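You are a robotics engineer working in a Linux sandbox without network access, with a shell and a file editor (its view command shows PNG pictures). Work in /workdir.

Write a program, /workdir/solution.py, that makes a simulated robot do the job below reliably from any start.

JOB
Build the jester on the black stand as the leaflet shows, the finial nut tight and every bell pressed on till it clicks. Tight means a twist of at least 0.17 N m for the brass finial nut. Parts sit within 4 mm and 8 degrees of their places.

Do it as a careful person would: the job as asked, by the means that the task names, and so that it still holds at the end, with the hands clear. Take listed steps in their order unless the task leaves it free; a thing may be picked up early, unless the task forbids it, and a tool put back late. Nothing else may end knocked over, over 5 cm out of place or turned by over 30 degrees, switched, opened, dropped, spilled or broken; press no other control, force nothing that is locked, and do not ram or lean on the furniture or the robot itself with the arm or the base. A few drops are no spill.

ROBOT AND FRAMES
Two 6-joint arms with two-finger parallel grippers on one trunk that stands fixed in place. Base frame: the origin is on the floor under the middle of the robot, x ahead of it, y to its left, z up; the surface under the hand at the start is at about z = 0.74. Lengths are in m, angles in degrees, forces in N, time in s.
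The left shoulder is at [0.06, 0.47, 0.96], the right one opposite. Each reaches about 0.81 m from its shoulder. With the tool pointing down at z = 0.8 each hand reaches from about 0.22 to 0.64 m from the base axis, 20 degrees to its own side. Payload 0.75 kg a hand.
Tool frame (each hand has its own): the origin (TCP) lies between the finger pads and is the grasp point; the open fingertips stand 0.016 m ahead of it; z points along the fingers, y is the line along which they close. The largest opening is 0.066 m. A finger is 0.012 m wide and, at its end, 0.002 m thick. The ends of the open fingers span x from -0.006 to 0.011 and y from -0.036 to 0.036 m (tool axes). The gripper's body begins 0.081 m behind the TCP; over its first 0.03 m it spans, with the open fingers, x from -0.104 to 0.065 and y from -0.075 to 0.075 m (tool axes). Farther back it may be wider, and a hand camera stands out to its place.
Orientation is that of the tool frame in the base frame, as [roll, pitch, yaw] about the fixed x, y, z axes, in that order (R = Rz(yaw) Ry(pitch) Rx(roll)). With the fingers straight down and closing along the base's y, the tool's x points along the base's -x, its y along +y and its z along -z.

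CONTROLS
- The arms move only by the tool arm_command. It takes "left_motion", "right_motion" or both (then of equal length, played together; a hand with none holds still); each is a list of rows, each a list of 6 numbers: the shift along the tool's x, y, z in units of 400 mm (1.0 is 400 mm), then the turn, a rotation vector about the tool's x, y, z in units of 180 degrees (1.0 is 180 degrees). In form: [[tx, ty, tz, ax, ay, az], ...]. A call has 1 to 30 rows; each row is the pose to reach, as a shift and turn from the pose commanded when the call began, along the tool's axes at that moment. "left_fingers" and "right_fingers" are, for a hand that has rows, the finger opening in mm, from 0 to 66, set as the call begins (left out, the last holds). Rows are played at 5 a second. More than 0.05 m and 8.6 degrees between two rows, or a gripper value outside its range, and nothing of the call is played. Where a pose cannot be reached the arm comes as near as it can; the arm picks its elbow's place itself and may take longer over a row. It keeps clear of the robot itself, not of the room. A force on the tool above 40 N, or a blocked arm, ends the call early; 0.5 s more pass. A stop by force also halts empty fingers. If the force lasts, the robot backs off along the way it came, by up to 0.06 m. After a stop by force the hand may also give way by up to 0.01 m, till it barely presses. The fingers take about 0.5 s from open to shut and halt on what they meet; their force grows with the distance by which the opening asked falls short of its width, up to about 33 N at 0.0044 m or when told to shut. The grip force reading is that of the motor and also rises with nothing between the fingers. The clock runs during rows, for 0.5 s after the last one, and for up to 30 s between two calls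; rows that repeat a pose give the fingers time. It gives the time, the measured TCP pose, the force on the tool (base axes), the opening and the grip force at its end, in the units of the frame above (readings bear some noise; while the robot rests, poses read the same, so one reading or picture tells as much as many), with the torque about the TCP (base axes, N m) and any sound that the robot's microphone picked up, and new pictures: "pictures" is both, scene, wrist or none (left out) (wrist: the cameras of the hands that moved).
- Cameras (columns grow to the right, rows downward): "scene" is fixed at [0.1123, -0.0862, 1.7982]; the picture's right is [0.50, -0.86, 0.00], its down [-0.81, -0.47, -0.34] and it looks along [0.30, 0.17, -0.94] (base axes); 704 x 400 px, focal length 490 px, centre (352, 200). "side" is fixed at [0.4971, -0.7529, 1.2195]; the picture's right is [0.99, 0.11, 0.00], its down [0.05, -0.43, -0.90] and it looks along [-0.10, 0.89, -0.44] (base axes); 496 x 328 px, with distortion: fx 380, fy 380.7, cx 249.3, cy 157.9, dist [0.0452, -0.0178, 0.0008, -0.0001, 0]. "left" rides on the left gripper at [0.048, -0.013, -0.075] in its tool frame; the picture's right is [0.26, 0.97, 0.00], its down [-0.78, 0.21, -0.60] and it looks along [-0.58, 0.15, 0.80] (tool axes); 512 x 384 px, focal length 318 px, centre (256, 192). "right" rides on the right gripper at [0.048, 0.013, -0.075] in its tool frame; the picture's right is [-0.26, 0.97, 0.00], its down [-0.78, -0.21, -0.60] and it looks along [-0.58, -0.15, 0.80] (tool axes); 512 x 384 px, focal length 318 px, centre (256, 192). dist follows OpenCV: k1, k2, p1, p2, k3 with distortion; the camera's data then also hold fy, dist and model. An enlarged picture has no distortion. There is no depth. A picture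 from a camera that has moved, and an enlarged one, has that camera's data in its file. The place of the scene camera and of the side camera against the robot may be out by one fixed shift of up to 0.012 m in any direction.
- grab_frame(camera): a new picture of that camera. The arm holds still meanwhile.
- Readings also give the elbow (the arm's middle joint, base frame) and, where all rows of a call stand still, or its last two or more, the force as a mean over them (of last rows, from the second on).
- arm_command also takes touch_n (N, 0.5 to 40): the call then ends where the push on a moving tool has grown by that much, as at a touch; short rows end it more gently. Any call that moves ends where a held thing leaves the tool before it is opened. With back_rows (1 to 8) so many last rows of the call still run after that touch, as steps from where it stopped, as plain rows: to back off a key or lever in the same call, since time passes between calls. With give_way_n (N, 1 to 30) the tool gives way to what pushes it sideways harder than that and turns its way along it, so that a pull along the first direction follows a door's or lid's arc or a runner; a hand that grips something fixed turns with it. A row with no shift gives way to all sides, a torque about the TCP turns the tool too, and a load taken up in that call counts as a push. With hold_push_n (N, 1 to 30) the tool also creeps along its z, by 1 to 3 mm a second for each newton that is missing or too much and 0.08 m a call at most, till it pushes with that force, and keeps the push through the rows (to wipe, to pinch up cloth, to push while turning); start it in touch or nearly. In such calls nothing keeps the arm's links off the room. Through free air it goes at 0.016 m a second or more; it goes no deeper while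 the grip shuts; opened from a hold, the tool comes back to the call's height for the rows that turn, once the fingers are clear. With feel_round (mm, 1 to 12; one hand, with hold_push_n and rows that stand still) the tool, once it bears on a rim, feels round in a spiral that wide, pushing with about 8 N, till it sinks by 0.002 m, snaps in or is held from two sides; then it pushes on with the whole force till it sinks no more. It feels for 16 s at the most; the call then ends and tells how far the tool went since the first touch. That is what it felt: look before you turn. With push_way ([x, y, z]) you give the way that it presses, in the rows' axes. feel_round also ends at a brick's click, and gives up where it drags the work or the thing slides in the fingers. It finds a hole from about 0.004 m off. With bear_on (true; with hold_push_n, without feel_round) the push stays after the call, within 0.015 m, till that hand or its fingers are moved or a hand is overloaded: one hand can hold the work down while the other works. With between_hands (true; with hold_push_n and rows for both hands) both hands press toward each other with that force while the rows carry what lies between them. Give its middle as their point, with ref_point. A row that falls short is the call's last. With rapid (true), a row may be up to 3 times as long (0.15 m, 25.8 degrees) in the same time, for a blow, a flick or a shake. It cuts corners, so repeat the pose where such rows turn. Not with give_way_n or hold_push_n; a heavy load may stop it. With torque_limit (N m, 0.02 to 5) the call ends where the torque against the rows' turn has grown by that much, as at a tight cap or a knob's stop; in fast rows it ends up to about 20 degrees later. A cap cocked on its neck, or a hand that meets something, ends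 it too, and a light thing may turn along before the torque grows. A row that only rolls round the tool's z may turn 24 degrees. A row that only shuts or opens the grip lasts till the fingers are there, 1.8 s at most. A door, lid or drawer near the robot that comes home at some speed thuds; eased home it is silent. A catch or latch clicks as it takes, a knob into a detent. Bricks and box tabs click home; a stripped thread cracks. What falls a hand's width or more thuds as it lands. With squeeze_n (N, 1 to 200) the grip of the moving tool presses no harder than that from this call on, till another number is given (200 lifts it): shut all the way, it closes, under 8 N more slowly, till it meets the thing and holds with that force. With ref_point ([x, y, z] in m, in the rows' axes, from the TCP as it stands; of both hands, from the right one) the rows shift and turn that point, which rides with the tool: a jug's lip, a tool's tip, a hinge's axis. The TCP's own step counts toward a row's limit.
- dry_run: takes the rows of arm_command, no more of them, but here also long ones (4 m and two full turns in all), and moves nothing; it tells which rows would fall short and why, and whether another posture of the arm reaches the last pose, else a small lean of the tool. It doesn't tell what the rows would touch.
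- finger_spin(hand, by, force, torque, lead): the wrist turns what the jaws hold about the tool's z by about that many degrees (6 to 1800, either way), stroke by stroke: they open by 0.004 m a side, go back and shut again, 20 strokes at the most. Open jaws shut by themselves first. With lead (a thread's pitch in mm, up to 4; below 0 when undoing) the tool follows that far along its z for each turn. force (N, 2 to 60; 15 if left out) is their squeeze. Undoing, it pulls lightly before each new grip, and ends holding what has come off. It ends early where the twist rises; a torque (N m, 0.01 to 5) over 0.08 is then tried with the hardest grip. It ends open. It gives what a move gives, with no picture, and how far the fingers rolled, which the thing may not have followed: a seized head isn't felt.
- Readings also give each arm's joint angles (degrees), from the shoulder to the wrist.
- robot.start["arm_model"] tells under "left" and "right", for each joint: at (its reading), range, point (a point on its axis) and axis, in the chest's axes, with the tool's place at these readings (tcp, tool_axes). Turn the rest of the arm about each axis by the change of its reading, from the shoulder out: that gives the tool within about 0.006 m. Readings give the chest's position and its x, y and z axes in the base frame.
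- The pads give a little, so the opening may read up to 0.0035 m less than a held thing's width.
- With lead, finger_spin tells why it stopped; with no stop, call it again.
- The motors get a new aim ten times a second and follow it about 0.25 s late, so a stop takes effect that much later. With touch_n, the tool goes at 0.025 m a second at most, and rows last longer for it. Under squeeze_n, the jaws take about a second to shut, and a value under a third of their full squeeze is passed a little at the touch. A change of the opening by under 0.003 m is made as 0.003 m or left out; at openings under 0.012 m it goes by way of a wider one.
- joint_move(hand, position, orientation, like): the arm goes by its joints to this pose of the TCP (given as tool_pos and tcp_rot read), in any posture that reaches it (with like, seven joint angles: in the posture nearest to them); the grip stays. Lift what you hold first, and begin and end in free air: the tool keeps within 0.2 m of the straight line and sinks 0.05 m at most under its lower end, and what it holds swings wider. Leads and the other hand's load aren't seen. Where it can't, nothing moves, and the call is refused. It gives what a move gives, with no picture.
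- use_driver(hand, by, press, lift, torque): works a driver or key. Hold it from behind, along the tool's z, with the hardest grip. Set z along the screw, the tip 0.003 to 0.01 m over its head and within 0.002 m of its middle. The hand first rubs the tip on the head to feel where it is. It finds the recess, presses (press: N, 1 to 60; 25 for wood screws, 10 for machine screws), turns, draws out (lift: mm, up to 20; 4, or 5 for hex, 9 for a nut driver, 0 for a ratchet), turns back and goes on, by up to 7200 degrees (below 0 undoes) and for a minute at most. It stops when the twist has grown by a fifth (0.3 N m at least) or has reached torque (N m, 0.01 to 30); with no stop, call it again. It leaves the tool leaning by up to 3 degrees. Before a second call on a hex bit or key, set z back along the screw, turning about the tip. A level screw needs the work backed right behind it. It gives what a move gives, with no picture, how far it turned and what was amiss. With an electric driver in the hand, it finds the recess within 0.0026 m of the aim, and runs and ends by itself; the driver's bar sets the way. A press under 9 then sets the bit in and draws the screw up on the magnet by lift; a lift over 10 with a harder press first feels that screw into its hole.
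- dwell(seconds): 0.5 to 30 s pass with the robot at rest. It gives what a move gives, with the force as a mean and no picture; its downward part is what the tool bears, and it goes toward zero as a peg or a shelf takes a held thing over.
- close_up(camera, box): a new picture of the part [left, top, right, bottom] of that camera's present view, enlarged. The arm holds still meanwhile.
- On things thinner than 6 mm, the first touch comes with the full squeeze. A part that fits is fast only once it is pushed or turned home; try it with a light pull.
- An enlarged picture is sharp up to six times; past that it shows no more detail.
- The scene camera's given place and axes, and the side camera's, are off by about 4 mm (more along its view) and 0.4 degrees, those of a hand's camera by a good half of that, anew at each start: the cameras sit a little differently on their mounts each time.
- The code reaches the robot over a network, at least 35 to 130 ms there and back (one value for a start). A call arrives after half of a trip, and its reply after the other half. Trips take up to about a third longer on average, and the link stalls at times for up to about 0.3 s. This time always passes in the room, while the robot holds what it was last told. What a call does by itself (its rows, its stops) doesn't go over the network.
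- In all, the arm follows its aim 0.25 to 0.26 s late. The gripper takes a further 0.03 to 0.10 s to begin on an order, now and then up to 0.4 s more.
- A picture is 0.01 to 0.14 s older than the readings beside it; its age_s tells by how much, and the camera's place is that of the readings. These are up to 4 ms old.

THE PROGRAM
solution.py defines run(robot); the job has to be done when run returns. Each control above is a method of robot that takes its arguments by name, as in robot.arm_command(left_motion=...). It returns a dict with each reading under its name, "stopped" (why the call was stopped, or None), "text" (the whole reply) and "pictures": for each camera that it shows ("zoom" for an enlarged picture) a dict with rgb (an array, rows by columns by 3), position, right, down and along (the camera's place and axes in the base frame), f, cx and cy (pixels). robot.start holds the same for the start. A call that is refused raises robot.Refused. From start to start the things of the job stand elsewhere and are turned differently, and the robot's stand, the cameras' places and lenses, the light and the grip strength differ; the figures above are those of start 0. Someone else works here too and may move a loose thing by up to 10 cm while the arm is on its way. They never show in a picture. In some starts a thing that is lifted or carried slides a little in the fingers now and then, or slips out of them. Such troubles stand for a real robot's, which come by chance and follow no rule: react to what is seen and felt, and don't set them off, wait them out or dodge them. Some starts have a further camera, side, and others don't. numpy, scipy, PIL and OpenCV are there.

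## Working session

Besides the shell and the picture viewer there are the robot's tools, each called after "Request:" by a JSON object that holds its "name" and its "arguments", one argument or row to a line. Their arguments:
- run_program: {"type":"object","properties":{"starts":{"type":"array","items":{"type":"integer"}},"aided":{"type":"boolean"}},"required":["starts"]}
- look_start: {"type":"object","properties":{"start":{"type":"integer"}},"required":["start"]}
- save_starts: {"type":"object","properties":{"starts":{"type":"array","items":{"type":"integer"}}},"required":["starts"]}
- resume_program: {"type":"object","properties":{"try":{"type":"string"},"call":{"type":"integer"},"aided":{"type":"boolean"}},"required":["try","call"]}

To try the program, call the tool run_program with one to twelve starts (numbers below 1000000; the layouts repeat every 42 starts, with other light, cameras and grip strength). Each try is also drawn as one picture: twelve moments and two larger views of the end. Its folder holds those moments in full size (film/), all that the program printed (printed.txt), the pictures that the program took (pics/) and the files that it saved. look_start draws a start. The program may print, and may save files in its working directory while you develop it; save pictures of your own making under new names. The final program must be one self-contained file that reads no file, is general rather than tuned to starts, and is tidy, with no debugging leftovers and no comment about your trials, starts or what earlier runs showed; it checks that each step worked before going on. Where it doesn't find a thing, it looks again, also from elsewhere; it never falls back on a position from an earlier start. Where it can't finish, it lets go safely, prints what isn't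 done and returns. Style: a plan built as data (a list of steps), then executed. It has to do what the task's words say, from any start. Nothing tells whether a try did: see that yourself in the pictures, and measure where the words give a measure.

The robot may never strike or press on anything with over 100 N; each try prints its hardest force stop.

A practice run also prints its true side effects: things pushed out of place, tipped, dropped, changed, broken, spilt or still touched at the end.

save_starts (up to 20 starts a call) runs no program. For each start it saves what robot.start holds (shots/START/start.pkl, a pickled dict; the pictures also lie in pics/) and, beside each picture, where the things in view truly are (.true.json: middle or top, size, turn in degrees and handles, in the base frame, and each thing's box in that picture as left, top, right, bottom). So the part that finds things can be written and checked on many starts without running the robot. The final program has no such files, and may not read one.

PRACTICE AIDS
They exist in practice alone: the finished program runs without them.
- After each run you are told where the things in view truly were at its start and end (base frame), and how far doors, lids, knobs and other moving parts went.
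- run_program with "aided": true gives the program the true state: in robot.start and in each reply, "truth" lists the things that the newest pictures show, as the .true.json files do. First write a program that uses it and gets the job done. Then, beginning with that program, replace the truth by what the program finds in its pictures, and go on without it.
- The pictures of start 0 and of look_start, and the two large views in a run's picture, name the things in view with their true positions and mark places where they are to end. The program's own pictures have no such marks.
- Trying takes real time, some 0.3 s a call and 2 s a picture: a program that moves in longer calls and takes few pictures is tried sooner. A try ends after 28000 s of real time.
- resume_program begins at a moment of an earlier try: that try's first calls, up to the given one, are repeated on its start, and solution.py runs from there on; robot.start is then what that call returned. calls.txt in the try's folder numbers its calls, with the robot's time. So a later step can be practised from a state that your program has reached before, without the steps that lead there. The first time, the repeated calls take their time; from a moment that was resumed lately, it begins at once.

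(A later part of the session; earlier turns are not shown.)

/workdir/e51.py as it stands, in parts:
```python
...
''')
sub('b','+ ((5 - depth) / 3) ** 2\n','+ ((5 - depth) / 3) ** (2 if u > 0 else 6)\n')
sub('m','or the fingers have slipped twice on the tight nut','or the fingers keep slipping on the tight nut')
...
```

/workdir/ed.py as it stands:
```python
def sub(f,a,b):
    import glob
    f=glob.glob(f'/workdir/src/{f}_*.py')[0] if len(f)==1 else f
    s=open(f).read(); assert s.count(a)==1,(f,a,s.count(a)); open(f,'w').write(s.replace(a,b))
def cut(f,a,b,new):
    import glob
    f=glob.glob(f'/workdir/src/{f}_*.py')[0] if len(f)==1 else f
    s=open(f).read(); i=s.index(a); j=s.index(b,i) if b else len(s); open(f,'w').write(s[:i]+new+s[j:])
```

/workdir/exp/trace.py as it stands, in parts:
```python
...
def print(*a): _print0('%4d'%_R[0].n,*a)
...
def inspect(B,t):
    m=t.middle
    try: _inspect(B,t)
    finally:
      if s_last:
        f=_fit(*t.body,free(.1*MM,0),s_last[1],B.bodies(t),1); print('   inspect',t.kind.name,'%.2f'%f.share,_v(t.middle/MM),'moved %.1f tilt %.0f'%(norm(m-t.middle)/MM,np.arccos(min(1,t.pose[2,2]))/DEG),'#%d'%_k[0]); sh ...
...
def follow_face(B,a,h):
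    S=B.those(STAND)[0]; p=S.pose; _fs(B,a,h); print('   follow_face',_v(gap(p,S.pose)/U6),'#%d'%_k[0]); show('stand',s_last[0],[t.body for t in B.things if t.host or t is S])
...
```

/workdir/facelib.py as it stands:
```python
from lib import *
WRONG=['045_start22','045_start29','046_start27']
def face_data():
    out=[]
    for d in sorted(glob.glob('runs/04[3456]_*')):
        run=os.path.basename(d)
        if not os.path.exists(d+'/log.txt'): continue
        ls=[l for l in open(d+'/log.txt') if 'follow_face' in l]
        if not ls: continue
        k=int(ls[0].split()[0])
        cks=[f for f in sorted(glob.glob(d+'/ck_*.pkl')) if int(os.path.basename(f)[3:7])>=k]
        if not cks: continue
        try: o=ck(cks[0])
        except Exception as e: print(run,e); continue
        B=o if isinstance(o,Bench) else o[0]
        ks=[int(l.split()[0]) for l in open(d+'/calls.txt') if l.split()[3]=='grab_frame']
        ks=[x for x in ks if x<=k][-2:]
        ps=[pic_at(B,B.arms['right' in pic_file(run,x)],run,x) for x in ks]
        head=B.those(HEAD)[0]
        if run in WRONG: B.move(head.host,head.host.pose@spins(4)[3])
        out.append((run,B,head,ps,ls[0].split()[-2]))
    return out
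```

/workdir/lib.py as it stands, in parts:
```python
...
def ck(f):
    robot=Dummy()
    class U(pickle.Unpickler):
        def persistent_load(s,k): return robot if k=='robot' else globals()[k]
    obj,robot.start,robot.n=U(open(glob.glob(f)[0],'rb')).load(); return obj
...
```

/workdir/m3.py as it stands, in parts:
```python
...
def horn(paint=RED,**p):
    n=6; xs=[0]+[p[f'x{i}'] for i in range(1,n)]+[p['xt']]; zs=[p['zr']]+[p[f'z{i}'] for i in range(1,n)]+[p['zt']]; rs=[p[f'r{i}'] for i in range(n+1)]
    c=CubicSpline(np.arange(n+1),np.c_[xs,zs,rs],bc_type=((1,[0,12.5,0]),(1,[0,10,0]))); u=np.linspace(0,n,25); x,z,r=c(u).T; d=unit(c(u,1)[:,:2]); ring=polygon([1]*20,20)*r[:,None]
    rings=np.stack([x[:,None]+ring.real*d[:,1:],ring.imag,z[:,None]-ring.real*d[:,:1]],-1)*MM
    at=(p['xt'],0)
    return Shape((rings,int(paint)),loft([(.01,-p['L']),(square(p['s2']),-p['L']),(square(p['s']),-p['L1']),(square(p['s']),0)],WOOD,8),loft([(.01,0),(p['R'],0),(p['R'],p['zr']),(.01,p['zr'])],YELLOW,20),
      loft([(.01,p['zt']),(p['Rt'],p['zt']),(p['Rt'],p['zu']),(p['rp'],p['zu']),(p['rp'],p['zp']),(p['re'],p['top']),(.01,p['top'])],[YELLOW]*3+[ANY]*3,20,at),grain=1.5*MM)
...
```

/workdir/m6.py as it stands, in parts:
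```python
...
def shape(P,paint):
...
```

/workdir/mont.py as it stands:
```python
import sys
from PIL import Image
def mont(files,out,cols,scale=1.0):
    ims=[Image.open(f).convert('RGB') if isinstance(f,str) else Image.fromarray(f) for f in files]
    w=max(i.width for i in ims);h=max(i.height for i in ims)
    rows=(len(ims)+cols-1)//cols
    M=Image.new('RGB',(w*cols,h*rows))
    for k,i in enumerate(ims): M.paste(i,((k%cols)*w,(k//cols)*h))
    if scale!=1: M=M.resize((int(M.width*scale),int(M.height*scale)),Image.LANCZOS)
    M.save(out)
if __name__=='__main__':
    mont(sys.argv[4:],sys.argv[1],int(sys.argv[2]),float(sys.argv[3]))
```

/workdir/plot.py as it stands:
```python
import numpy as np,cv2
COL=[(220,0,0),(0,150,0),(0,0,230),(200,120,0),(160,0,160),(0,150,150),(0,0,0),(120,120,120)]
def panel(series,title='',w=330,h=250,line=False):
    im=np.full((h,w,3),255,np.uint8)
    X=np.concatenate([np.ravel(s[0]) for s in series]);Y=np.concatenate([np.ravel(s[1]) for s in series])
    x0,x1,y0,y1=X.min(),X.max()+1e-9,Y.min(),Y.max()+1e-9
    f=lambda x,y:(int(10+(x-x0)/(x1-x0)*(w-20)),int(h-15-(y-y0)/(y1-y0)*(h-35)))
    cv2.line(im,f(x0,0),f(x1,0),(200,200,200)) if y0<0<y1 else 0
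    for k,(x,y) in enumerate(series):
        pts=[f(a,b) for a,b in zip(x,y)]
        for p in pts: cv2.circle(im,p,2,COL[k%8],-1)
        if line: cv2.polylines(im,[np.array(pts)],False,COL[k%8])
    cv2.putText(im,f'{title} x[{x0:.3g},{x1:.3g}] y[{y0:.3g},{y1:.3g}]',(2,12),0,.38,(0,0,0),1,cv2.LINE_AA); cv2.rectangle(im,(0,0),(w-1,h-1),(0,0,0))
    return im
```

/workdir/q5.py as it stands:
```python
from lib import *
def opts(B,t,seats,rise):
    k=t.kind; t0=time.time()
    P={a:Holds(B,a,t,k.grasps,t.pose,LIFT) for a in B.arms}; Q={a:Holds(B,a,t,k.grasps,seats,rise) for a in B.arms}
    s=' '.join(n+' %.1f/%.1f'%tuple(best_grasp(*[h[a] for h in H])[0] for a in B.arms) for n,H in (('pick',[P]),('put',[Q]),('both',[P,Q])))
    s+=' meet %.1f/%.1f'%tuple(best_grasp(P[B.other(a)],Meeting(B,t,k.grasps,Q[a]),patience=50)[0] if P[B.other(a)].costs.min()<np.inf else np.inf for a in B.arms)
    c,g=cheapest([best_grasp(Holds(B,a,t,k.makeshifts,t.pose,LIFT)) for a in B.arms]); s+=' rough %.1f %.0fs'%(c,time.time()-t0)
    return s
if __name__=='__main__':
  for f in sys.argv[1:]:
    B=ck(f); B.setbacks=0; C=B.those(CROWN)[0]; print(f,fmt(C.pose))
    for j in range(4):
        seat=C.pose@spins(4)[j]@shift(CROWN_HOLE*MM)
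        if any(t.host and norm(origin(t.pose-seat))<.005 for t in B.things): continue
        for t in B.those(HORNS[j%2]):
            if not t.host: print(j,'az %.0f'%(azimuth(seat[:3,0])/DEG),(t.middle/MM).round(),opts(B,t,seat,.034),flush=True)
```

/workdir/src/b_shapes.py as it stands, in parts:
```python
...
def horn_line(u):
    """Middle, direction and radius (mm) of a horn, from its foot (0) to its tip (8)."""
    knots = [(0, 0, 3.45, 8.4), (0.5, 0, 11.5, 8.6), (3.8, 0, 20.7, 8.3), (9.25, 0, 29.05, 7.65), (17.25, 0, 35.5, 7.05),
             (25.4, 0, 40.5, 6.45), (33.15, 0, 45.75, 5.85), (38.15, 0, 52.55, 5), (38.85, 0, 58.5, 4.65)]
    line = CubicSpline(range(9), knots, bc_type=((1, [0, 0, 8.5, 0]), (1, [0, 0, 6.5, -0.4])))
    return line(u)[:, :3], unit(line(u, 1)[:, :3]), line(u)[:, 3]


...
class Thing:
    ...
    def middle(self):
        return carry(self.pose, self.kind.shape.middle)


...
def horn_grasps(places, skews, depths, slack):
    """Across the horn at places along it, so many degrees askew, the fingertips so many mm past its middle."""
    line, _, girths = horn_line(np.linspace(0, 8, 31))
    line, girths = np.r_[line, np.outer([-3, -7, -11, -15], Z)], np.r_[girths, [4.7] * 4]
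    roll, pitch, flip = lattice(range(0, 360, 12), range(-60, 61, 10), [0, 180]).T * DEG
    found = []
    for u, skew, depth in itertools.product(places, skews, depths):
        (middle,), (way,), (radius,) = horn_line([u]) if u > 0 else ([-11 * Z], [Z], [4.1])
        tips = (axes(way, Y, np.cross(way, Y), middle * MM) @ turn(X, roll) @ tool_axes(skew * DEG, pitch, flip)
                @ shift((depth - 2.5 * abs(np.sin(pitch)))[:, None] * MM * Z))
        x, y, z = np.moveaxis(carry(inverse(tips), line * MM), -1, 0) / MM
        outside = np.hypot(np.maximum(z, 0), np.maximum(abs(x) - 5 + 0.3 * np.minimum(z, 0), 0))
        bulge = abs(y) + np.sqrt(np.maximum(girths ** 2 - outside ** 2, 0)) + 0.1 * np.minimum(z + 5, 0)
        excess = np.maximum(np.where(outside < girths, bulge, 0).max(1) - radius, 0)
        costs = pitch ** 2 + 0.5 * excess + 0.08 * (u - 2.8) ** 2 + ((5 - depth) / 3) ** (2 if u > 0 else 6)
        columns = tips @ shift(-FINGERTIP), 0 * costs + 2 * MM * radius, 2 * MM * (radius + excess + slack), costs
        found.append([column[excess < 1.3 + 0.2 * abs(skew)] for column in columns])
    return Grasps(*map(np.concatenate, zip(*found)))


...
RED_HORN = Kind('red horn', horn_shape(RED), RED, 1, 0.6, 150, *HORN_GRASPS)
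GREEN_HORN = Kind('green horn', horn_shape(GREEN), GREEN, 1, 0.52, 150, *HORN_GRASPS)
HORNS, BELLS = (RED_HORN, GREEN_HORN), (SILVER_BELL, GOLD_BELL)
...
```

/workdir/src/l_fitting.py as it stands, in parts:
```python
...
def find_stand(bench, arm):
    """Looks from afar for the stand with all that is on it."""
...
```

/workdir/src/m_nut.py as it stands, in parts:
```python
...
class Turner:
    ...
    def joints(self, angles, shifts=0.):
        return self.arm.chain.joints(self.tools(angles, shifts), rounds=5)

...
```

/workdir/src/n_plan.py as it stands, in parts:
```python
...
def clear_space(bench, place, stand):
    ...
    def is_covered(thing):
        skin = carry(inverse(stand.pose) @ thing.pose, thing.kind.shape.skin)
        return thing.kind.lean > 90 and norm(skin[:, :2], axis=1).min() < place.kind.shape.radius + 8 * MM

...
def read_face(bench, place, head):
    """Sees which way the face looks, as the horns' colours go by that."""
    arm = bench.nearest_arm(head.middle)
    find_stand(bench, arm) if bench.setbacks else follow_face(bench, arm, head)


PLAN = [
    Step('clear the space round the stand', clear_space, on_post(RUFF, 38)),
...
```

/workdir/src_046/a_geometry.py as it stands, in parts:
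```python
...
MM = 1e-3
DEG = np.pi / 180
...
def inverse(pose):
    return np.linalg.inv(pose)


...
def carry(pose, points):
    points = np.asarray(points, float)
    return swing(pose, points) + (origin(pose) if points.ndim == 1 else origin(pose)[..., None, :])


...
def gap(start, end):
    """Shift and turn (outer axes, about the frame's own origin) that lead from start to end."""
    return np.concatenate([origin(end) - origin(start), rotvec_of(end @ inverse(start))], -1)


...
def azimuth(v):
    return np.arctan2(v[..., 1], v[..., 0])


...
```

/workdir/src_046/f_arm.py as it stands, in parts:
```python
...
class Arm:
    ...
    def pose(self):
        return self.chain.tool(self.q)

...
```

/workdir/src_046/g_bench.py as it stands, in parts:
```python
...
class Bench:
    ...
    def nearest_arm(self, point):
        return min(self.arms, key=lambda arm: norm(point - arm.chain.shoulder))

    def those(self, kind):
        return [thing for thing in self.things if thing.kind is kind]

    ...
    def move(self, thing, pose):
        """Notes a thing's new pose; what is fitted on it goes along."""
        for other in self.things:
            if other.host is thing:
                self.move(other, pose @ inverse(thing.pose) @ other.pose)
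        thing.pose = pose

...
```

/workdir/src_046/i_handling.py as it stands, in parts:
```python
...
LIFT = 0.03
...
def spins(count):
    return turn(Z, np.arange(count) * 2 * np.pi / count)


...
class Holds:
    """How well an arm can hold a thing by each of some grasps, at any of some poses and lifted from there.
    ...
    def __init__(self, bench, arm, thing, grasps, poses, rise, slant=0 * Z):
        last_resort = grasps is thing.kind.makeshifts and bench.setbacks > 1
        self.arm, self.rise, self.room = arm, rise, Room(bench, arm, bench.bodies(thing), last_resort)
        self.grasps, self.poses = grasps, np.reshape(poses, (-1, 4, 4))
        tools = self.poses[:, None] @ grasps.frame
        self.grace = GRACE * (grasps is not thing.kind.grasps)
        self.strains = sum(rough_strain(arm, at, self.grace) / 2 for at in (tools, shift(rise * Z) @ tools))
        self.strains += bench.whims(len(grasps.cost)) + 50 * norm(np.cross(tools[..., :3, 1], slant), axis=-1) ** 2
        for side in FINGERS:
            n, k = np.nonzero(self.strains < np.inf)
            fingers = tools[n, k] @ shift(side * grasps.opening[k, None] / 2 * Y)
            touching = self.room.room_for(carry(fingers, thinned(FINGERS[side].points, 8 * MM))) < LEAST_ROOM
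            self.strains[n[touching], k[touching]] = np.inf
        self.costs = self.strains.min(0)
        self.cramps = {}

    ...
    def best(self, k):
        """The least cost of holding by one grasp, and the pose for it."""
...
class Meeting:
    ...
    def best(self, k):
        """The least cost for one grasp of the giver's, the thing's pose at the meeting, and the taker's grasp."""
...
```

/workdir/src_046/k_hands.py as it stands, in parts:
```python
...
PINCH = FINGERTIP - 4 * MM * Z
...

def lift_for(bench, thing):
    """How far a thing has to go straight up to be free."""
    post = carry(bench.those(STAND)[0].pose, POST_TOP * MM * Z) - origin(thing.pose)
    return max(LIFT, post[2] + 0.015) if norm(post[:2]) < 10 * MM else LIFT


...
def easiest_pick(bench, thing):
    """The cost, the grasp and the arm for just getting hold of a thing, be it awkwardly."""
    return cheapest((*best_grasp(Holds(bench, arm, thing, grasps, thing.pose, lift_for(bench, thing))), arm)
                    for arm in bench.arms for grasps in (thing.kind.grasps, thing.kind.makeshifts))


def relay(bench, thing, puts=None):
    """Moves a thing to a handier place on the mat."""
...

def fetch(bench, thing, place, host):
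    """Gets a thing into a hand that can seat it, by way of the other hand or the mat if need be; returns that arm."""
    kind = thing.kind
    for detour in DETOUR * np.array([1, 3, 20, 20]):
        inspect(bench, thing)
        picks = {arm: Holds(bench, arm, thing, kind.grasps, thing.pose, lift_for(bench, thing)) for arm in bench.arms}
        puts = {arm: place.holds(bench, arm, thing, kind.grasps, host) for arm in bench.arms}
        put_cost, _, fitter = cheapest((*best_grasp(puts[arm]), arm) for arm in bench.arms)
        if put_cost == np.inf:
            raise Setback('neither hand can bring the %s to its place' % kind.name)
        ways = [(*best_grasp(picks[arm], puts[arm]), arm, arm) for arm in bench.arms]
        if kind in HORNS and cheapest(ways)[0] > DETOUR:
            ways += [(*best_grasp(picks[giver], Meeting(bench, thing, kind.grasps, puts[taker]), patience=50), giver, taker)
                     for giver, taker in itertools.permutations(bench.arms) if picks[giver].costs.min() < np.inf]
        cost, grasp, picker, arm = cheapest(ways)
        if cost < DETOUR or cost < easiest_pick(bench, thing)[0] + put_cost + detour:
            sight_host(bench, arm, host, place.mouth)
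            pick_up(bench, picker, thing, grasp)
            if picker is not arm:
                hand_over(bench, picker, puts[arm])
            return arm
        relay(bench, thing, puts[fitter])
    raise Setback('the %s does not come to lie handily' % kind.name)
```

View /workdir/v/a.png

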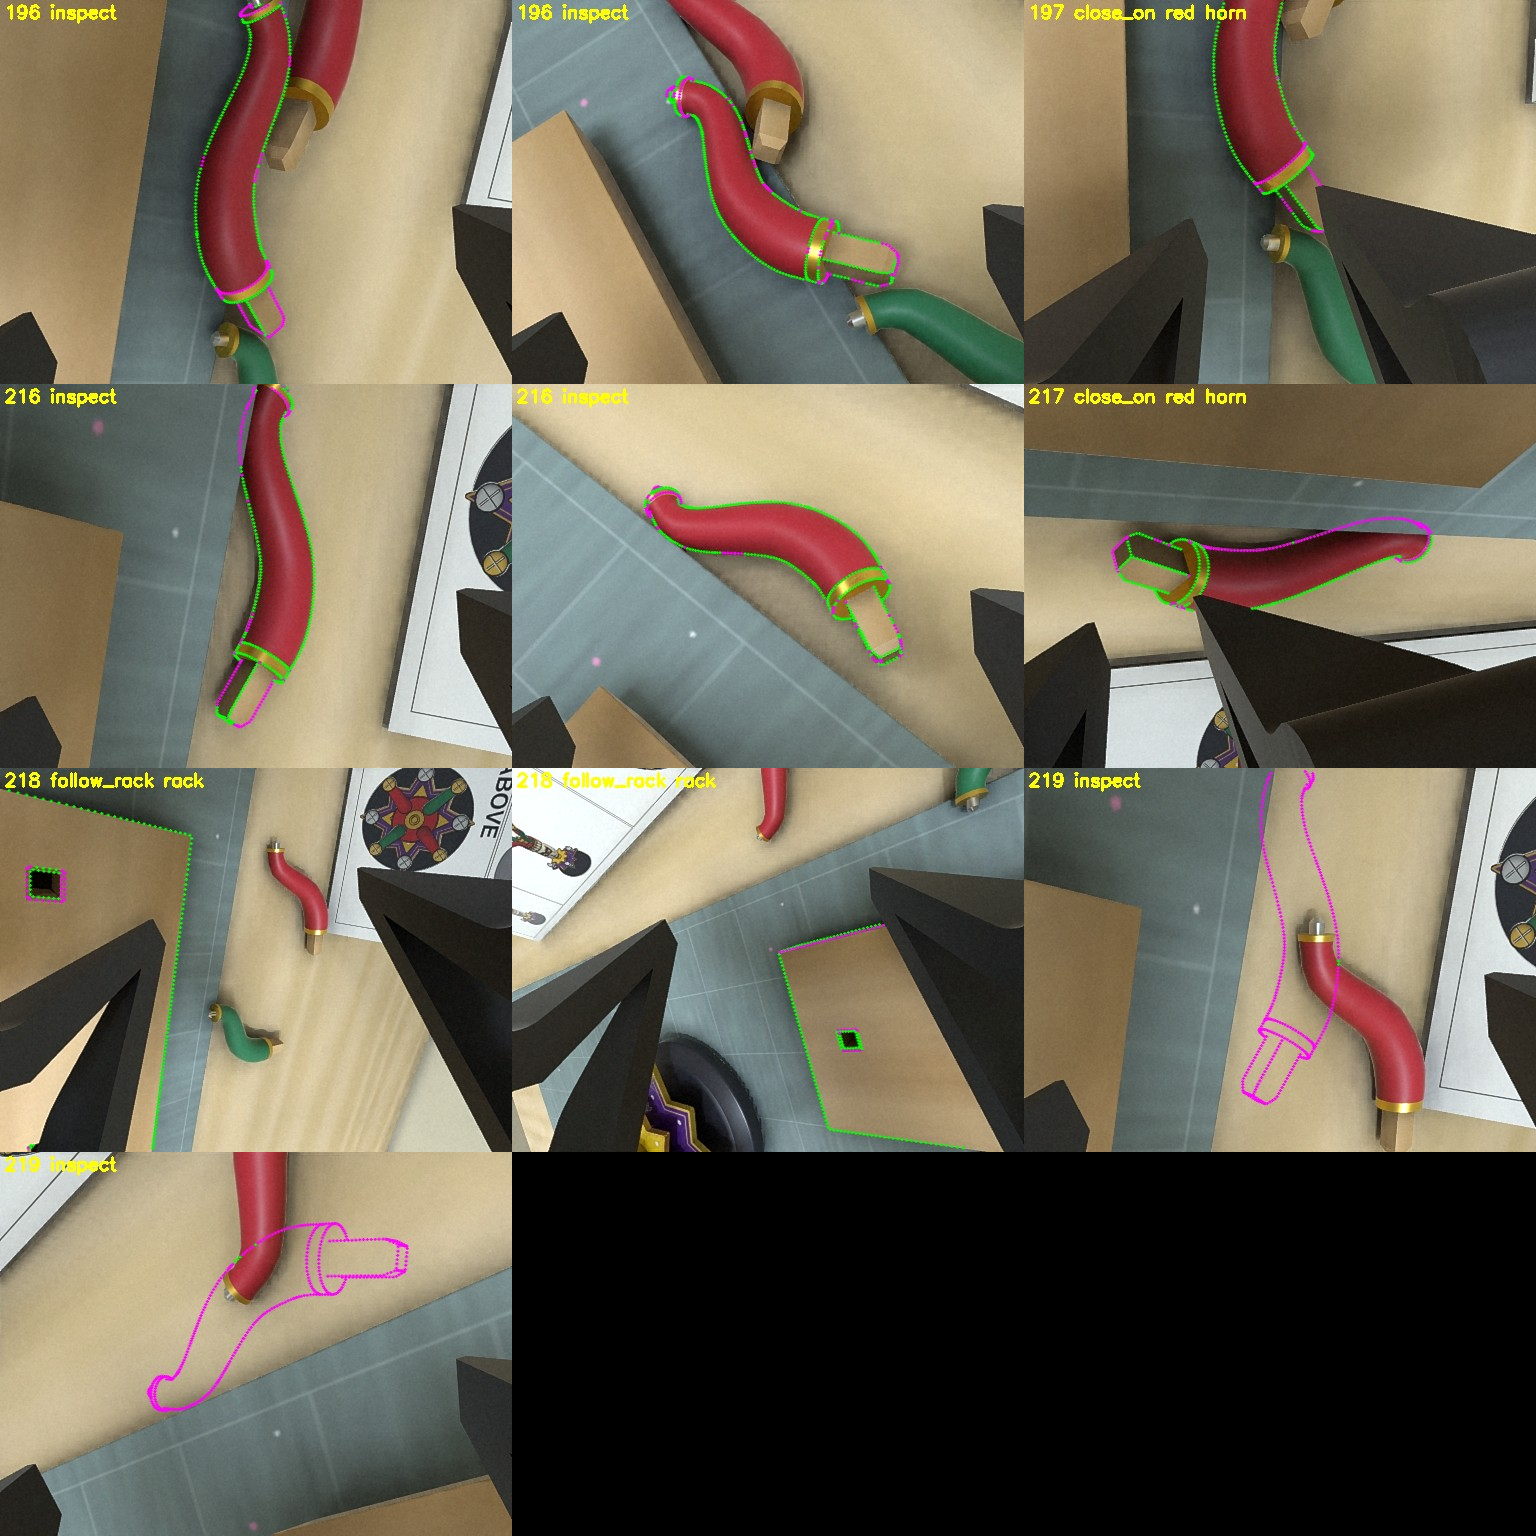

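```bash
cd /workdir && cat > q46.py <<'EOF'
from lib import *
line=np.r_[horn_line(np.linspace(0,8,200))[0],np.outer(np.linspace(-20,0,41),Z)]
def desc(t,g,a):
    T=t.pose@g.frame; p=carry(g.frame,PINCH)/MM
    return 'w %.0f/%.0f lean %.0f tilt %.0f head %.0f at %s off %.1f gcost %.1f q %s'%(g.width/MM,g.opening/MM,np.arccos(-T[2,2])/DEG,np.arcsin(abs(T[2,1]))/DEG,azimuth(T[:3,2])/DEG,p,norm(line-p,axis=1).min(),g.cost,(a.chain.joints(T)/DEG).round())
if __name__=='__main__':
  for f in sys.argv[1:]:
    o=ck(f); B=o if isinstance(o,Bench) else o[0]
    B.dice=np.random.default_rng(0); B.whims=lambda n: np.zeros(n)
    for t in B.things:
      if t.kind in HORNS and not t.host:
        for B.setbacks in (0,2):
            c,g,a=easiest_pick(B,t); print(f[5:],t.kind.name,t.middle/MM,B.setbacks,'%.1f'%c,desc(t,g,a) if g else '')
EOF
python3 q46.py runs/040_start86/ck_1378s.pkl runs/045_start22/ck_1226s.pkl runs/045_start22/ck_1505s.pkl runs/045_start22/ck_1754s.pkl runs/045_start28/ck_13*s.pkl; python3 q44.py runs/040_start86/ck_1378s.pkl | grep -v '^ *[0-9]* *\(\.\. *\)*$' | tail -22
```

```text
040_start86/ck_1378s.pkl green horn [ 687.25 -190.6   750.3 ] 0 3.6 w 16/22 lean 32 tilt 30 head 20 at [ 5.82 -1.51 26.1 ] off 1.7 gcost 1.0 q [24. 64. 47. -3. 37. 78.]
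040_start86/ck_1378s.pkl green horn [ 687.25 -190.6   750.3 ] 2 3.6 w 16/22 lean 32 tilt 30 head 20 at [ 5.82 -1.51 26.1 ] off 1.7 gcost 1.0 q [24. 64. 47. -3. 37. 78.]
040_start86/ck_1378s.pkl red horn [669.45 -72.1  747.59] 0 23.5 w 8/19 lean 39 tilt 1 head 31 at [  1.51   4.09 -13.66] off 4.4 gcost 14.5 q [31. 68. 40.  0. 32.  6.]
040_start86/ck_1378s.pkl red horn [669.45 -72.1  747.59] 2 10.0 w 8/24 lean 43 tilt 11 head 40 at [  0.67   2.19 -12.81] off 2.3 gcost 5.0 q [29. 67. 45. 19. 26. -6.]
045_start22/ck_1226s.pkl red horn [ 692.12 -138.72  748.29] 0 2.3 w 17/26 lean 38 tilt 23 head 35 at [ 2.13 -0.06 16.49] off 0.2 gcost 0.4 q [ 26.  65.  46.  10.  33. -59.]
045_start22/ck_1226s.pkl red horn [ 692.12 -138.72  748.29] 2 2.3 w 17/26 lean 38 tilt 23 head 35 at [ 2.13 -0.06 16.49] off 0.2 gcost 0.4 q [ 26.  65.  46.  10.  33. -59.]
045_start22/ck_1226s.pkl green horn [ 661.66 -218.8   756.72] 0 3.5 w 14/19 lean 18 tilt 17 head 12 at [19.29  1.34 37.33] off 1.4 gcost 0.9 q [23. 62. 45. -6. 55. 80.]
045_start22/ck_1226s.pkl green horn [ 661.66 -218.8   756.72] 2 3.5 w 14/19 lean 18 tilt 17 head 12 at [19.29  1.34 37.33] off 1.4 gcost 0.9 q [23. 62. 45. -6. 55. 80.]
045_start22/ck_1226s.pkl red horn [648.19 -65.88 756.61] 0 6.8 w 8/24 lean 39 tilt 20 head 48 at [  0.2    2.28 -12.81] off 2.3 gcost 5.0 q [29. 62. 53. 23. 31. -7.]
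045_start22/ck_1226s.pkl red horn [648.19 -65.88 756.61] 2 6.8 w 8/24 lean 39 tilt 20 head 48 at [  0.2    2.28 -12.81] off 2.3 gcost 5.0 q [29. 62. 53. 23. 31. -7.]
045_start22/ck_1226s.pkl green horn [641.43  31.62 755.88] 0 inf 
045_start22/ck_1226s.pkl green horn [641.43  31.62 755.88] 2 8.5 w 17/26 lean 39 tilt 21 head -52 at [1.88 3.69 6.61] off 4.1 gcost 4.1 q [-36.  68.  39. -19.  35.  -9.]
045_start22/ck_1505s.pkl red horn [648.19 -65.88 756.61] 0 6.8 w 8/24 lean 39 tilt 20 head 48 at [  0.2    2.28 -12.81] off 2.3 gcost 5.0 q [29. 62. 53. 23. 31. -7.]
045_start22/ck_1505s.pkl red horn [648.19 -65.88 756.61] 2 6.8 w 8/24 lean 39 tilt 20 head 48 at [  0.2    2.28 -12.81] off 2.3 gcost 5.0 q [29. 62. 53. 23. 31. -7.]
045_start22/ck_1505s.pkl green horn [641.65  31.42 756.59] 0 10.7 w 17/25 lean 41 tilt 32 head -55 at [ 3.94  3.31 14.75] off 4.1 gcost 3.4 q [-34.  70.  37. -24.  35. -20.]
045_start22/ck_1505s.pkl green horn [641.65  31.42 756.59] 2 8.4 w 17/26 lean 40 tilt 21 head -52 at [1.88 3.69 6.61] off 4.1 gcost 4.1 q [-36.  67.  40. -19.  34.  -7.]
045_start22/ck_1754s.pkl red horn [651.93 -58.99 756.59] 0 5.7 w 8/16 lean 38 tilt 13 head 57 at [ -0.12   2.06 -12.59] off 2.1 gcost 2.6 q [ 28.  67.  41.  26.  42. -27.]
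045_start22/ck_1754s.pkl red horn [651.93 -58.99 756.59] 2 5.7 w 8/16 lean 38 tilt 13 head 57 at [ -0.12   2.06 -12.59] off 2.1 gcost 2.6 q [ 28.  67.  41.  26.  42. -27.]
045_start28/ck_1304s.pkl red horn [640.55 -23.62 756.08] 0 16.6 w 17/33 lean 39 tilt 1 head 38 at [1.39 4.09 6.26] off 4.3 gcost 5.8 q [35. 67. 42.  3. 32. -2.]
045_start28/ck_1304s.pkl red horn [640.55 -23.62 756.08] 2 11.9 w 8/19 lean 45 tilt 29 head 59 at [  0.14   2.25 -13.22] off 2.3 gcost 3.8 q [ 28.  64.  50.  43.  32. -16.]
045_start28/ck_1336s.pkl red horn [640.94 -14.13 756.54] 0 11.5 w 17/31 lean 43 tilt 10 head 52 at [1.06 4.06 5.59] off 4.2 gcost 5.8 q [ 32.  69.  39.  24.  33. -18.]
045_start28/ck_1336s.pkl red horn [640.94 -14.13 756.54] 2 11.0 w 8/19 lean 45 tilt 29 head 63 at [  0.14   2.25 -13.22] off 2.3 gcost 3.8 q [ 28.  69.  41.  41.  38. -15.]
     -30 -20 -10   0  10  20  30  40  50  60  70  80  90 100
 25   ..  ..  ..  ..  ..  .O  ..  ..  ..  ..  ..  ..  ..  ..
 30   ..  ..  ..  OO  OO  OO  O.  OO  .O  ..  ..  ..  ..  ..
 35   ..  ..  OO  OO  OO  OO  O.  OO  OO  .O  ..  ..  ..  ..
 40   ..  ..  OO  OO  OO  Ox  OO  OO  OO  OO  ..  ..  ..  ..
 45   ..  ..  OO  OO  OO  OO  xO  OO  OO  OO  ..  ..  ..  ..
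 50   ..  ..  Ox  xx  Ox  ..  ..  Ox  Ox  Ox  ..  ..  ..  ..
 55   ..  ..  Ox  Ox  Ox  ..  ..  xx  Ox  Ox  ..  ..  ..  ..
 60   ..  ..  xx  xx  xx  xx  xx  xx  xx  xx  ..  ..  ..  ..
 65   ..  ..  xx  xx  xx  .x  xx  xx  xx  xx  ..  ..  ..  ..
 70   ..  ..  xx  xx  xx  ..  xx  xx  xx  xx  ..  ..  ..  ..
 75   ..  ..  ..  xx  xx  ..  xx  xx  xx  ..  ..  ..  ..  ..
red horn pick 10.246415351623947
1 [680.4  -90.04 749.1 ] way 77.27193076505314 bearing 31.485266561229256
     -30 -20 -10   0  10  20  30  40  50  60  70  80  90 100
 50   ..  ..  ..  ..  ..  .x  Ox  xx  ..  ..  ..  ..  ..  ..
 55   ..  ..  ..  ..  ..  xx  ..  x.  ..  ..  ..  ..  ..  ..
 60   ..  ..  ..  ..  ..  xx  ..  ..  ..  ..  ..  ..  ..  ..
 65   ..  ..  ..  ..  ..  xx  .x  xx  ..  ..  ..  ..  ..  ..
 70   ..  ..  ..  ..  ..  ..  ..  x.  ..  ..  ..  ..  ..  ..
3 [679.67 -70.46 748.35] way 108.5119969612396 bearing 32.81250219141224
     -30 -20 -10   0  10  20  30  40  50  60  70  80  90 100
```

```bash
cd /workdir && python3 - <<'EOF'
from ed import *
sub('b','''        (middle,), (way,), (radius,) = horn_line([u]) if u > 0 else ([-11 * Z], [Z], [4.1])
''','''        (middle,), (way,), (radius,) = horn_line([u]) if u > 0 else ([-11 * Z], [Z], [4.1])
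        depth += 2.5 * (u < 0)
''')
sub('b','((5 - depth) / 3) ** (2 if u > 0 else 6)','((5 - depth) / 3) ** 2')
sub('b','''    """Across the horn at places along it, so many degrees askew, the fingertips so many mm past its middle."""''','''    """Across the horn at places along it (below 0: its tenon), so many degrees askew and mm past its middle."""''')
EOF
python3 q46.py runs/040_start86/ck_1378s.pkl runs/045_start22/ck_1226s.pkl runs/045_start22/ck_1505s.pkl runs/045_start22/ck_1754s.pkl runs/045_start28/ck_13*s.pkl
cat > q47.py <<'EOF'
from q46 import *
B0=ck('runs/040_start86/ck_1378s.pkl'); B=ck('runs/046_start128/ck_1233.pkl'); B.whims=lambda n: np.zeros(n)
r0=[t for t in B0.those(RED_HORN) if not t.host][0]
first,second=[t for t in B.those(RED_HORN) if not t.host]
second.pose=B.mat@inverse(B0.mat)@r0.pose; print(second.middle/MM)
a=B.arms[1]
for gone in (0,1):
  if gone: B.things.remove([t for t in B.those(GREEN_HORN) if not t.host][0])
  for G in (RED_HORN.grasps,RED_HORN.makeshifts):
    H=Holds(B,a,first,G,first.pose,LIFT); L=G.cost+H.costs
    res=sorted((G.cost[k]+H.best(k)[0],k) for k in np.argsort(L)[:300] if L[k]<np.inf)
    for c,k in res[:10]:
        if c<np.inf: print(gone,'%.1f'%c,desc(first,G[k],a))
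EOF
python3 q47.py
```

```text
040_start86/ck_1378s.pkl green horn [ 687.25 -190.6   750.3 ] 0 3.6 w 16/22 lean 32 tilt 30 head 20 at [ 5.82 -1.51 26.1 ] off 1.7 gcost 1.0 q [24. 64. 47. -3. 37. 78.]
040_start86/ck_1378s.pkl green horn [ 687.25 -190.6   750.3 ] 2 3.6 w 16/22 lean 32 tilt 30 head 20 at [ 5.82 -1.51 26.1 ] off 1.7 gcost 1.0 q [24. 64. 47. -3. 37. 78.]
040_start86/ck_1378s.pkl red horn [669.45 -72.1  747.59] 0 inf 
040_start86/ck_1378s.pkl red horn [669.45 -72.1  747.59] 2 10.4 w 8/24 lean 43 tilt 11 head 40 at [  0.67   2.19 -12.81] off 2.3 gcost 5.3 q [29. 67. 45. 19. 26. -6.]
045_start22/ck_1226s.pkl red horn [ 692.12 -138.72  748.29] 0 2.3 w 17/26 lean 38 tilt 23 head 35 at [ 2.13 -0.06 16.49] off 0.2 gcost 0.4 q [ 26.  65.  46.  10.  33. -59.]
045_start22/ck_1226s.pkl red horn [ 692.12 -138.72  748.29] 2 2.3 w 17/26 lean 38 tilt 23 head 35 at [ 2.13 -0.06 16.49] off 0.2 gcost 0.4 q [ 26.  65.  46.  10.  33. -59.]
045_start22/ck_1226s.pkl green horn [ 661.66 -218.8   756.72] 0 3.5 w 14/19 lean 18 tilt 17 head 12 at [19.29  1.34 37.33] off 1.4 gcost 0.9 q [23. 62. 45. -6. 55. 80.]
045_start22/ck_1226s.pkl green horn [ 661.66 -218.8   756.72] 2 3.5 w 14/19 lean 18 tilt 17 head 12 at [19.29  1.34 37.33] off 1.4 gcost 0.9 q [23. 62. 45. -6. 55. 80.]
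045_start22/ck_1226s.pkl red horn [648.19 -65.88 756.61] 0 7.2 w 8/24 lean 39 tilt 20 head 48 at [  0.2    2.28 -12.81] off 2.3 gcost 5.3 q [29. 62. 53. 23. 31. -7.]
045_start22/ck_1226s.pkl red horn [648.19 -65.88 756.61] 2 7.0 w 17/35 lean 43 tilt 10 head 40 at [0.63 2.19 7.18] off 2.3 gcost 4.9 q [31. 63. 51. 14. 25. -8.]
045_start22/ck_1226s.pkl green horn [641.43  31.62 755.88] 0 inf 
045_start22/ck_1226s.pkl green horn [641.43  31.62 755.88] 2 8.5 w 17/26 lean 39 tilt 21 head -52 at [1.88 3.69 6.61] off 4.1 gcost 4.1 q [-36.  68.  39. -19.  35.  -9.]
045_start22/ck_1505s.pkl red horn [648.19 -65.88 756.61] 0 7.2 w 8/24 lean 39 tilt 20 head 48 at [  0.2    2.28 -12.81] off 2.3 gcost 5.3 q [29. 62. 53. 23. 31. -7.]
045_start22/ck_1505s.pkl red horn [648.19 -65.88 756.61] 2 7.0 w 17/35 lean 43 tilt 10 head 40 at [0.63 2.19 7.18] off 2.3 gcost 4.9 q [31. 63. 51. 14. 25. -8.]
045_start22/ck_1505s.pkl green horn [641.65  31.42 756.59] 0 10.7 w 17/25 lean 41 tilt 32 head -55 at [ 3.94  3.31 14.75] off 4.1 gcost 3.4 q [-34.  70.  37. -24.  35. -20.]
045_start22/ck_1505s.pkl green horn [641.65  31.42 756.59] 2 8.4 w 17/26 lean 40 tilt 21 head -52 at [1.88 3.69 6.61] off 4.1 gcost 4.1 q [-36.  67.  40. -19.  34.  -7.]
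045_start22/ck_1754s.pkl red horn [651.93 -58.99 756.59] 0 6.1 w 8/16 lean 38 tilt 13 head 57 at [ -0.12   2.06 -12.59] off 2.1 gcost 3.0 q [ 28.  67.  41.  26.  42. -27.]
045_start22/ck_1754s.pkl red horn [651.93 -58.99 756.59] 2 6.1 w 8/16 lean 38 tilt 13 head 57 at [ -0.12   2.06 -12.59] off 2.1 gcost 3.0 q [ 28.  67.  41.  26.  42. -27.]
045_start28/ck_1304s.pkl red horn [640.55 -23.62 756.08] 0 16.6 w 17/33 lean 39 tilt 1 head 38 at [1.39 4.09 6.26] off 4.3 gcost 5.8 q [35. 67. 42.  3. 32. -2.]
045_start28/ck_1304s.pkl red horn [640.55 -23.62 756.08] 2 12.3 w 8/19 lean 45 tilt 29 head 59 at [  0.14   2.25 -13.22] off 2.3 gcost 4.2 q [ 28.  64.  50.  43.  32. -16.]
045_start28/ck_1336s.pkl red horn [640.94 -14.13 756.54] 0 11.5 w 17/31 lean 43 tilt 10 head 52 at [1.06 4.06 5.59] off 4.2 gcost 5.8 q [ 32.  69.  39.  24.  33. -18.]
045_start28/ck_1336s.pkl red horn [640.94 -14.13 756.54] 2 11.3 w 17/31 lean 43 tilt 10 head 52 at [1.06 4.06 5.59] off 4.2 gcost 5.8 q [ 32.  69.  39.  24.  33. -18.]
[672.93 -70.01 747.59]
0 9.8 w 17/22 lean 37 tilt 36 head 52 at [-2.51 -2.88  8.61] off 3.9 gcost 2.8 q [24. 62. 50. 29. 37. 61.]
0 10.4 w 17/25 lean 29 tilt 23 head 56 at [-2.04 -3.25  8.6 ] off 3.9 gcost 3.6 q [ 26.  70.  32.  18.  55. -87.]
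0 10.9 w 17/23 lean 30 tilt 24 head 59 at [-0.27 -3.54 16.31] off 4.1 gcost 2.8 q [ 26.  70.  33.  21.  54. -94.]
0 11.9 w 16/22 lean 30 tilt 25 head 46 at [ 5.14 -1.51 25.03] off 1.8 gcost 1.1 q [ 29.  67.  38.  12.  47. -77.]
0 12.6 w 16/23 lean 36 tilt 25 head 61 at [ 4.79 -1.69 24.67] off 2.0 gcost 1.3 q [25. 67. 42. 30. 45. 87.]
0 13.2 w 17/22 lean 25 tilt 24 head 40 at [ 0.12 -3.36 17.02] off 3.9 gcost 2.6 q [29. 69. 32.  7. 54. 97.]
0 13.7 w 13/18 lean 37 tilt 14 head 54 at [25.27 -1.9  41.13] off 2.0 gcost 1.6 q [ 28.  69.  37.  24.  41. -59.]
0 13.8 w 17/29 lean 31 tilt 19 head 52 at [-0.71 -1.15  8.92] off 1.4 gcost 2.6 q [ 26.  67.  39.  18.  47. -70.]
0 14.1 w 17/29 lean 29 tilt 23 head 15 at [-1.91 -3.25  9.89] off 3.9 gcost 4.4 q [ 32.  66.  39. -10.  48.  79.]
0 15.3 w 17/29 lean 31 tilt 19 head 52 at [-0.71 -1.15  8.92] off 1.4 gcost 2.6 q [ 25.  66.  40.  19.  46. 108.]
1 4.2 w 8/14 lean 36 tilt 36 head 42 at [ -0.67  -0.74 -11.  ] off 1.0 gcost 1.9 q [25. 63. 50. 19. 34. 66.]
1 4.5 w 8/14 lean 36 tilt 36 head 42 at [ -0.67  -0.74 -11.  ] off 1.0 gcost 1.9 q [  25.   62.   51.   18.   33. -114.]
1 4.8 w 8/14 lean 37 tilt 36 head 25 at [ -0.95  -1.05 -10.75] off 1.4 gcost 1.9 q [28. 61. 54. -3. 28. 87.]
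1 6.6 w 8/14 lean 37 tilt 36 head 58 at [ -0.95  -1.05 -11.25] off 1.4 gcost 1.9 q [  22.   66.   43.   32.   44. -126.]
1 7.3 w 8/14 lean 37 tilt 36 head 25 at [ -0.95  -1.05 -10.75] off 1.4 gcost 1.9 q [ 29.  61.  54.  -4.  28. -91.]
1 8.5 w 8/18 lean 34 tilt 34 head 59 at [ -0.89  -1.1  -11.24] off 1.4 gcost 2.9 q [  22.   68.   38.   27.   49. -139.]
1 9.8 w 17/22 lean 37 tilt 36 head 52 at [-2.51 -2.88  8.61] off 3.9 gcost 2.8 q [24. 62. 50. 29. 37. 61.]
1 10.4 w 17/25 lean 29 tilt 23 head 56 at [-2.04 -3.25  8.6 ] off 3.9 gcost 3.6 q [ 26.  70.  32.  18.  55. -87.]
1 10.9 w 17/23 lean 30 tilt 24 head 59 at [-0.27 -3.54 16.31] off 4.1 gcost 2.8 q [ 26.  70.  33.  21.  54. -94.]
1 11.9 w 16/22 lean 30 tilt 25 head 46 at [ 5.14 -1.51 25.03] off 1.8 gcost 1.1 q [ 29.  67.  38.  12.  47. -77.]
```

```bash
cd /workdir && python3 - <<'EOF'
from ed import *
sub('k','''def fetch(bench''','''def clear_neighbours(bench, horn):
    """Sees how the horns next to a horn lie, and moves those away that are much easier to take."""
    skin = cKDTree(carry(horn.pose, horn.kind.shape.skin))
    near = [other for other in bench.things if other.kind in HORNS and other is not horn and not other.host
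            and skin.query(carry(other.pose, other.kind.shape.skin))[0].min() < 0.015]
    for other in near:
        inspect(bench, other)
    for other in near:
        if easiest_pick(bench, other)[0] + 3 < easiest_pick(bench, horn)[0]:
            relay(bench, other)
            inspect(bench, horn)


def fetch(bench''')
sub('k','''        relay(bench, thing, puts[fitter])
''','''        clear_neighbours(bench, thing)
        relay(bench, thing, puts[fitter])
''')
s=open('src/k_hands.py').read()
i=s.index('def clear_neighbours'); j=s.index('def fetch')
s=s[:i]+s[i:j].replace('(bench, horn)','(bench, thing)').replace('horn.pose, horn.kind','thing.pose, thing.kind').replace('is not horn','is not thing').replace('next to a horn','next to a thing')+s[j:]
open('src/k_hands.py','w').write(s)
sub('n','''    arm = bench.nearest_arm(head.middle)
    find_stand(bench, arm) if bench.setbacks else follow_face(bench, arm, head)
''','''    arm = bench.nearest_arm(head.middle)
    if bench.setbacks:
        find_stand(bench, arm)
    follow_face(bench, arm, head)
''')
EOF
sed -n '/^def clear_neighbours/,/^def fetch/p' src/k_hands.py; cat mk.sh; cat b.sh; (sh mk.sh 1 & sh mk.sh 4; wait); grep -h "Setback\|Done\|Not done\|Error\|Trace\|END" m1.txt m4.txt | cut -c1-150 | head -60
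```

```text
def clear_neighbours(bench, thing):
    """Sees how the horns next to a thing lie, and moves those away that are much easier to take."""
    skin = cKDTree(carry(thing.pose, thing.kind.shape.skin))
    near = [other for other in bench.things if other.kind in HORNS and other is not thing and not other.host
            and skin.query(carry(other.pose, other.kind.shape.skin))[0].min() < 0.015]
    for other in near:
        inspect(bench, other)
    for other in near:
        if easiest_pick(bench, other)[0] + 3 < easiest_pick(bench, thing)[0]:
            relay(bench, other)
            inspect(bench, thing)


def fetch(bench, thing, place, host):
for n in "$@"; do timeout 560 python3 mock.py runs/036_start$n/ck_006?.pkl > m$n.txt 2>&1; done
cd /workdir; cat src/?_*.py exp/dev0.py "$@" > solution.py && python3 -c "import ast;ast.parse(open('solution.py').read())"
  r red horn lean 35 SET DOWN at [372. -46. 756.] Done: clear the space round the stand
  l ruff lean 37 put lean 37 cross 0.00 leeway 24Done: put the ruff on the post
  r silver bell lean 10 put lean 15 cross 0.08 leeway 21 witness az 89 el 25 d 0.27Done: press the silver bells on the ruff
  l frill lean 27 put lean 37 cross 0.00 leeway 23Done: put the frill on the post
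  l head lean 36 put lean 37 cross 0.00 leeway 23Done: put the head on the post
  r crown lean 37 put lean 37 cross 0.00 leeway 28Done: put the crown on the post
  r nut lean 37 put lean 37 cross 0.00 leeway 25 witness az 98 el 15 d 0.16Done: set the nut on the thread
Done: screw the nut tight
    [ follow_face:66 < read_face:130 < persist:180 < <genexpr>:192 < carry_out:192 < run:198 ]Setback: the face cannot be made out
    [ follow_face:66 < find_stand:52 < read_face:129 < persist:180 < <genexpr>:192 < carry_out:192 ]Setback: the face cannot be made out
    [ follow_face:66 < read_face:130 < persist:180 < <genexpr>:192 < carry_out:192 < run:198 ]Setback: the face cannot be made out
    [ follow_face:66 < find_stand:52 < read_face:129 < persist:180 < <genexpr>:192 < carry_out:192 ]Setback: the face cannot be made out
    [ follow_face:66 < find_stand:52 < read_face:129 < persist:180 < <genexpr>:192 < carry_out:192 ]Setback: the face cannot be made out
    [ follow_face:66 < find_stand:52 < read_face:129 < persist:180 < <genexpr>:192 < carry_out:192 ]Setback: the face cannot be made out
    [ follow_face:66 < find_stand:52 < read_face:129 < persist:180 < <genexpr>:192 < carry_out:192 ]Setback: the face cannot be made out
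    [ follow_face:66 < find_stand:52 < read_face:129 < persist:180 < <genexpr>:192 < carry_out:192 ]Setback: the face cannot be made out
    [ follow_face:66 < find_stand:52 < read_face:129 < persist:180 < <genexpr>:192 < carry_out:192 ]Setback: the face cannot be made out
    [ follow_face:66 < find_stand:52 < read_face:129 < persist:180 < <genexpr>:192 < carry_out:192 ]Setback: the face cannot be made out
    [ follow_face:66 < find_stand:52 < read_face:129 < persist:180 < <genexpr>:192 < carry_out:192 ]Setback: the face cannot be made out
    [ follow_face:66 < find_stand:52 < read_face:129 < persist:180 < <genexpr>:192 < carry_out:192 ]Setback: the face cannot be made out
Not done: see which way the face looks
Not done: stand the horns in the crown
Not done: press the gold bells on the horns
Done: clear the space round the stand
  l ruff lean 30 put lean 30 cross 0.00 leeway 20Done: put the ruff on the post
  r silver bell lean 8 put lean 7 cross 0.08 leeway 36 witness az 113 el 25 d 0.27Done: press the silver bells on the ruff
  l frill lean 30 put lean 30 cross 0.00 leeway 20Done: put the frill on the post
  l head lean 36 put lean 38 cross 0.00 leeway 25Done: put the head on the post
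  r crown lean 23 put lean 22 cross 0.00 leeway 34Done: put the crown on the post
  l nut lean 30 put lean 30 cross 0.00 leeway 20 witness az -83 el 16 d 0.21Done: set the nut on the thread
Done: screw the nut tight
    [ follow_face:66 < read_face:130 < persist:180 < <genexpr>:192 < carry_out:192 < run:198 ]Setback: the face cannot be made out
    [ follow_face:66 < find_stand:52 < read_face:129 < persist:180 < <genexpr>:192 < carry_out:192 ]Setback: the face cannot be made out
    [ follow_face:66 < find_stand:52 < read_face:129 < persist:180 < <genexpr>:192 < carry_out:192 ]Setback: the face cannot be made out
    [ follow_face:66 < find_stand:52 < read_face:129 < persist:180 < <genexpr>:192 < carry_out:192 ]Setback: the face cannot be made out
    [ follow_face:66 < find_stand:52 < read_face:129 < persist:180 < <genexpr>:192 < carry_out:192 ]Setback: the face cannot be made out
    [ follow_face:66 < find_stand:52 < read_face:129 < persist:180 < <genexpr>:192 < carry_out:192 ]Setback: the face cannot be made out
    [ follow_face:66 < find_stand:52 < read_face:129 < persist:180 < <genexpr>:192 < carry_out:192 ]Setback: the face cannot be made out
    [ follow_face:66 < find_stand:52 < read_face:129 < persist:180 < <genexpr>:192 < carry_out:192 ]Setback: the face cannot be made out
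    [ follow_face:66 < find_stand:52 < read_face:129 < persist:180 < <genexpr>:192 < carry_out:192 ]Setback: the face cannot be made out
    [ follow_face:66 < find_stand:52 < read_face:129 < persist:180 < <genexpr>:192 < carry_out:192 ]Setback: the face cannot be made out
    [ follow_face:66 < find_stand:52 < read_face:129 < persist:180 < <genexpr>:192 < carry_out:192 ]Setback: the face cannot be made out
    [ follow_face:66 < find_stand:52 < read_face:129 < persist:180 < <genexpr>:192 < carry_out:192 ]Setback: the face cannot be made out
Not done: see which way the face looks
Not done: stand the horns in the crown
Not done: press the gold bells on the horns
```

```bash
cd /workdir && python3 - <<'EOF'
from ed import *
sub('n','''    if bench.setbacks:
        find_stand(bench, arm)
    follow_face(bench, arm, head)
''','''    if bench.setbacks:
        find_stand(bench, arm)
    else:
        follow_face(bench, arm, head)
''')
EOF
cat > q48.py <<'EOF'
from facelib import *
for run,B,head,ps,ch in face_data():
    out=[]
    for k in range(4):
        p=head.pose
        B.move(head.host,head.host.pose@spins(4)[k]); B.views=lambda *a,**k:(ps,ps)
        follow_face(B,B.arms[0],head); out.append(int(round(gap(p,head.pose)[5]/DEG)))
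    print(run,out,end='; ')
EOF
python3 q48.py; grep -n "is_seated\|def inspect\|inspect" mock.py | head
```

```text
043_start101 [0, 0, 0, 0]; 043_start102 [0, 0, 0, 0]; 043_start87 [0, 0, 0, 0]; 043_start88 [90, 0, 0, 0]; 043_start92 [0, 0, 0, 0]; 043_start94 [0, 0, 0, 0]; 043_start95 [0, 0, 0, 0]; 043_start96 [0, 0, 0, 0]; 043_start98 [0, 0, 0, 0]; 043_start99 [0, 0, 0, 0]; 045_start20 [0, 0, 0, 0]; 045_start21 [0, 0, 0, 0]; 045_start22 [0, 0, 0, 0]; 045_start23 [0, 0, 0, 0]; 045_start24 [0, 0, 0, 0]; 045_start25 [0, 0, 0, 0]; 045_start26 [0, 0, 0, 0]; 045_start28 [0, 0, 0, 0]; 045_start29 [0, 0, 0, 0]; 045_start30 [0, 0, 0, 0]; 045_start31 [0, 0, 0, 0]; 046_start126 [0, 0, 0, 0]; 046_start127 [0, 0, 0, 0]; 046_start128 [0, 0, 0, 0]; 046_start129 [0, 0, 0, 0]; 046_start130 [0, 0, 0, 0]; 046_start132 [0, 0, 0, 0]; 046_start133 [0, 0, 0, 0]; 046_start134 [0, 0, 0, 0]; 046_start136 [0, 0, 0, 0]; 046_start137 [0, 0, 0, 0]; 046_start138 [0, 0, 0, 0]; 046_start27 [0, 0, 0, 0]; 
```

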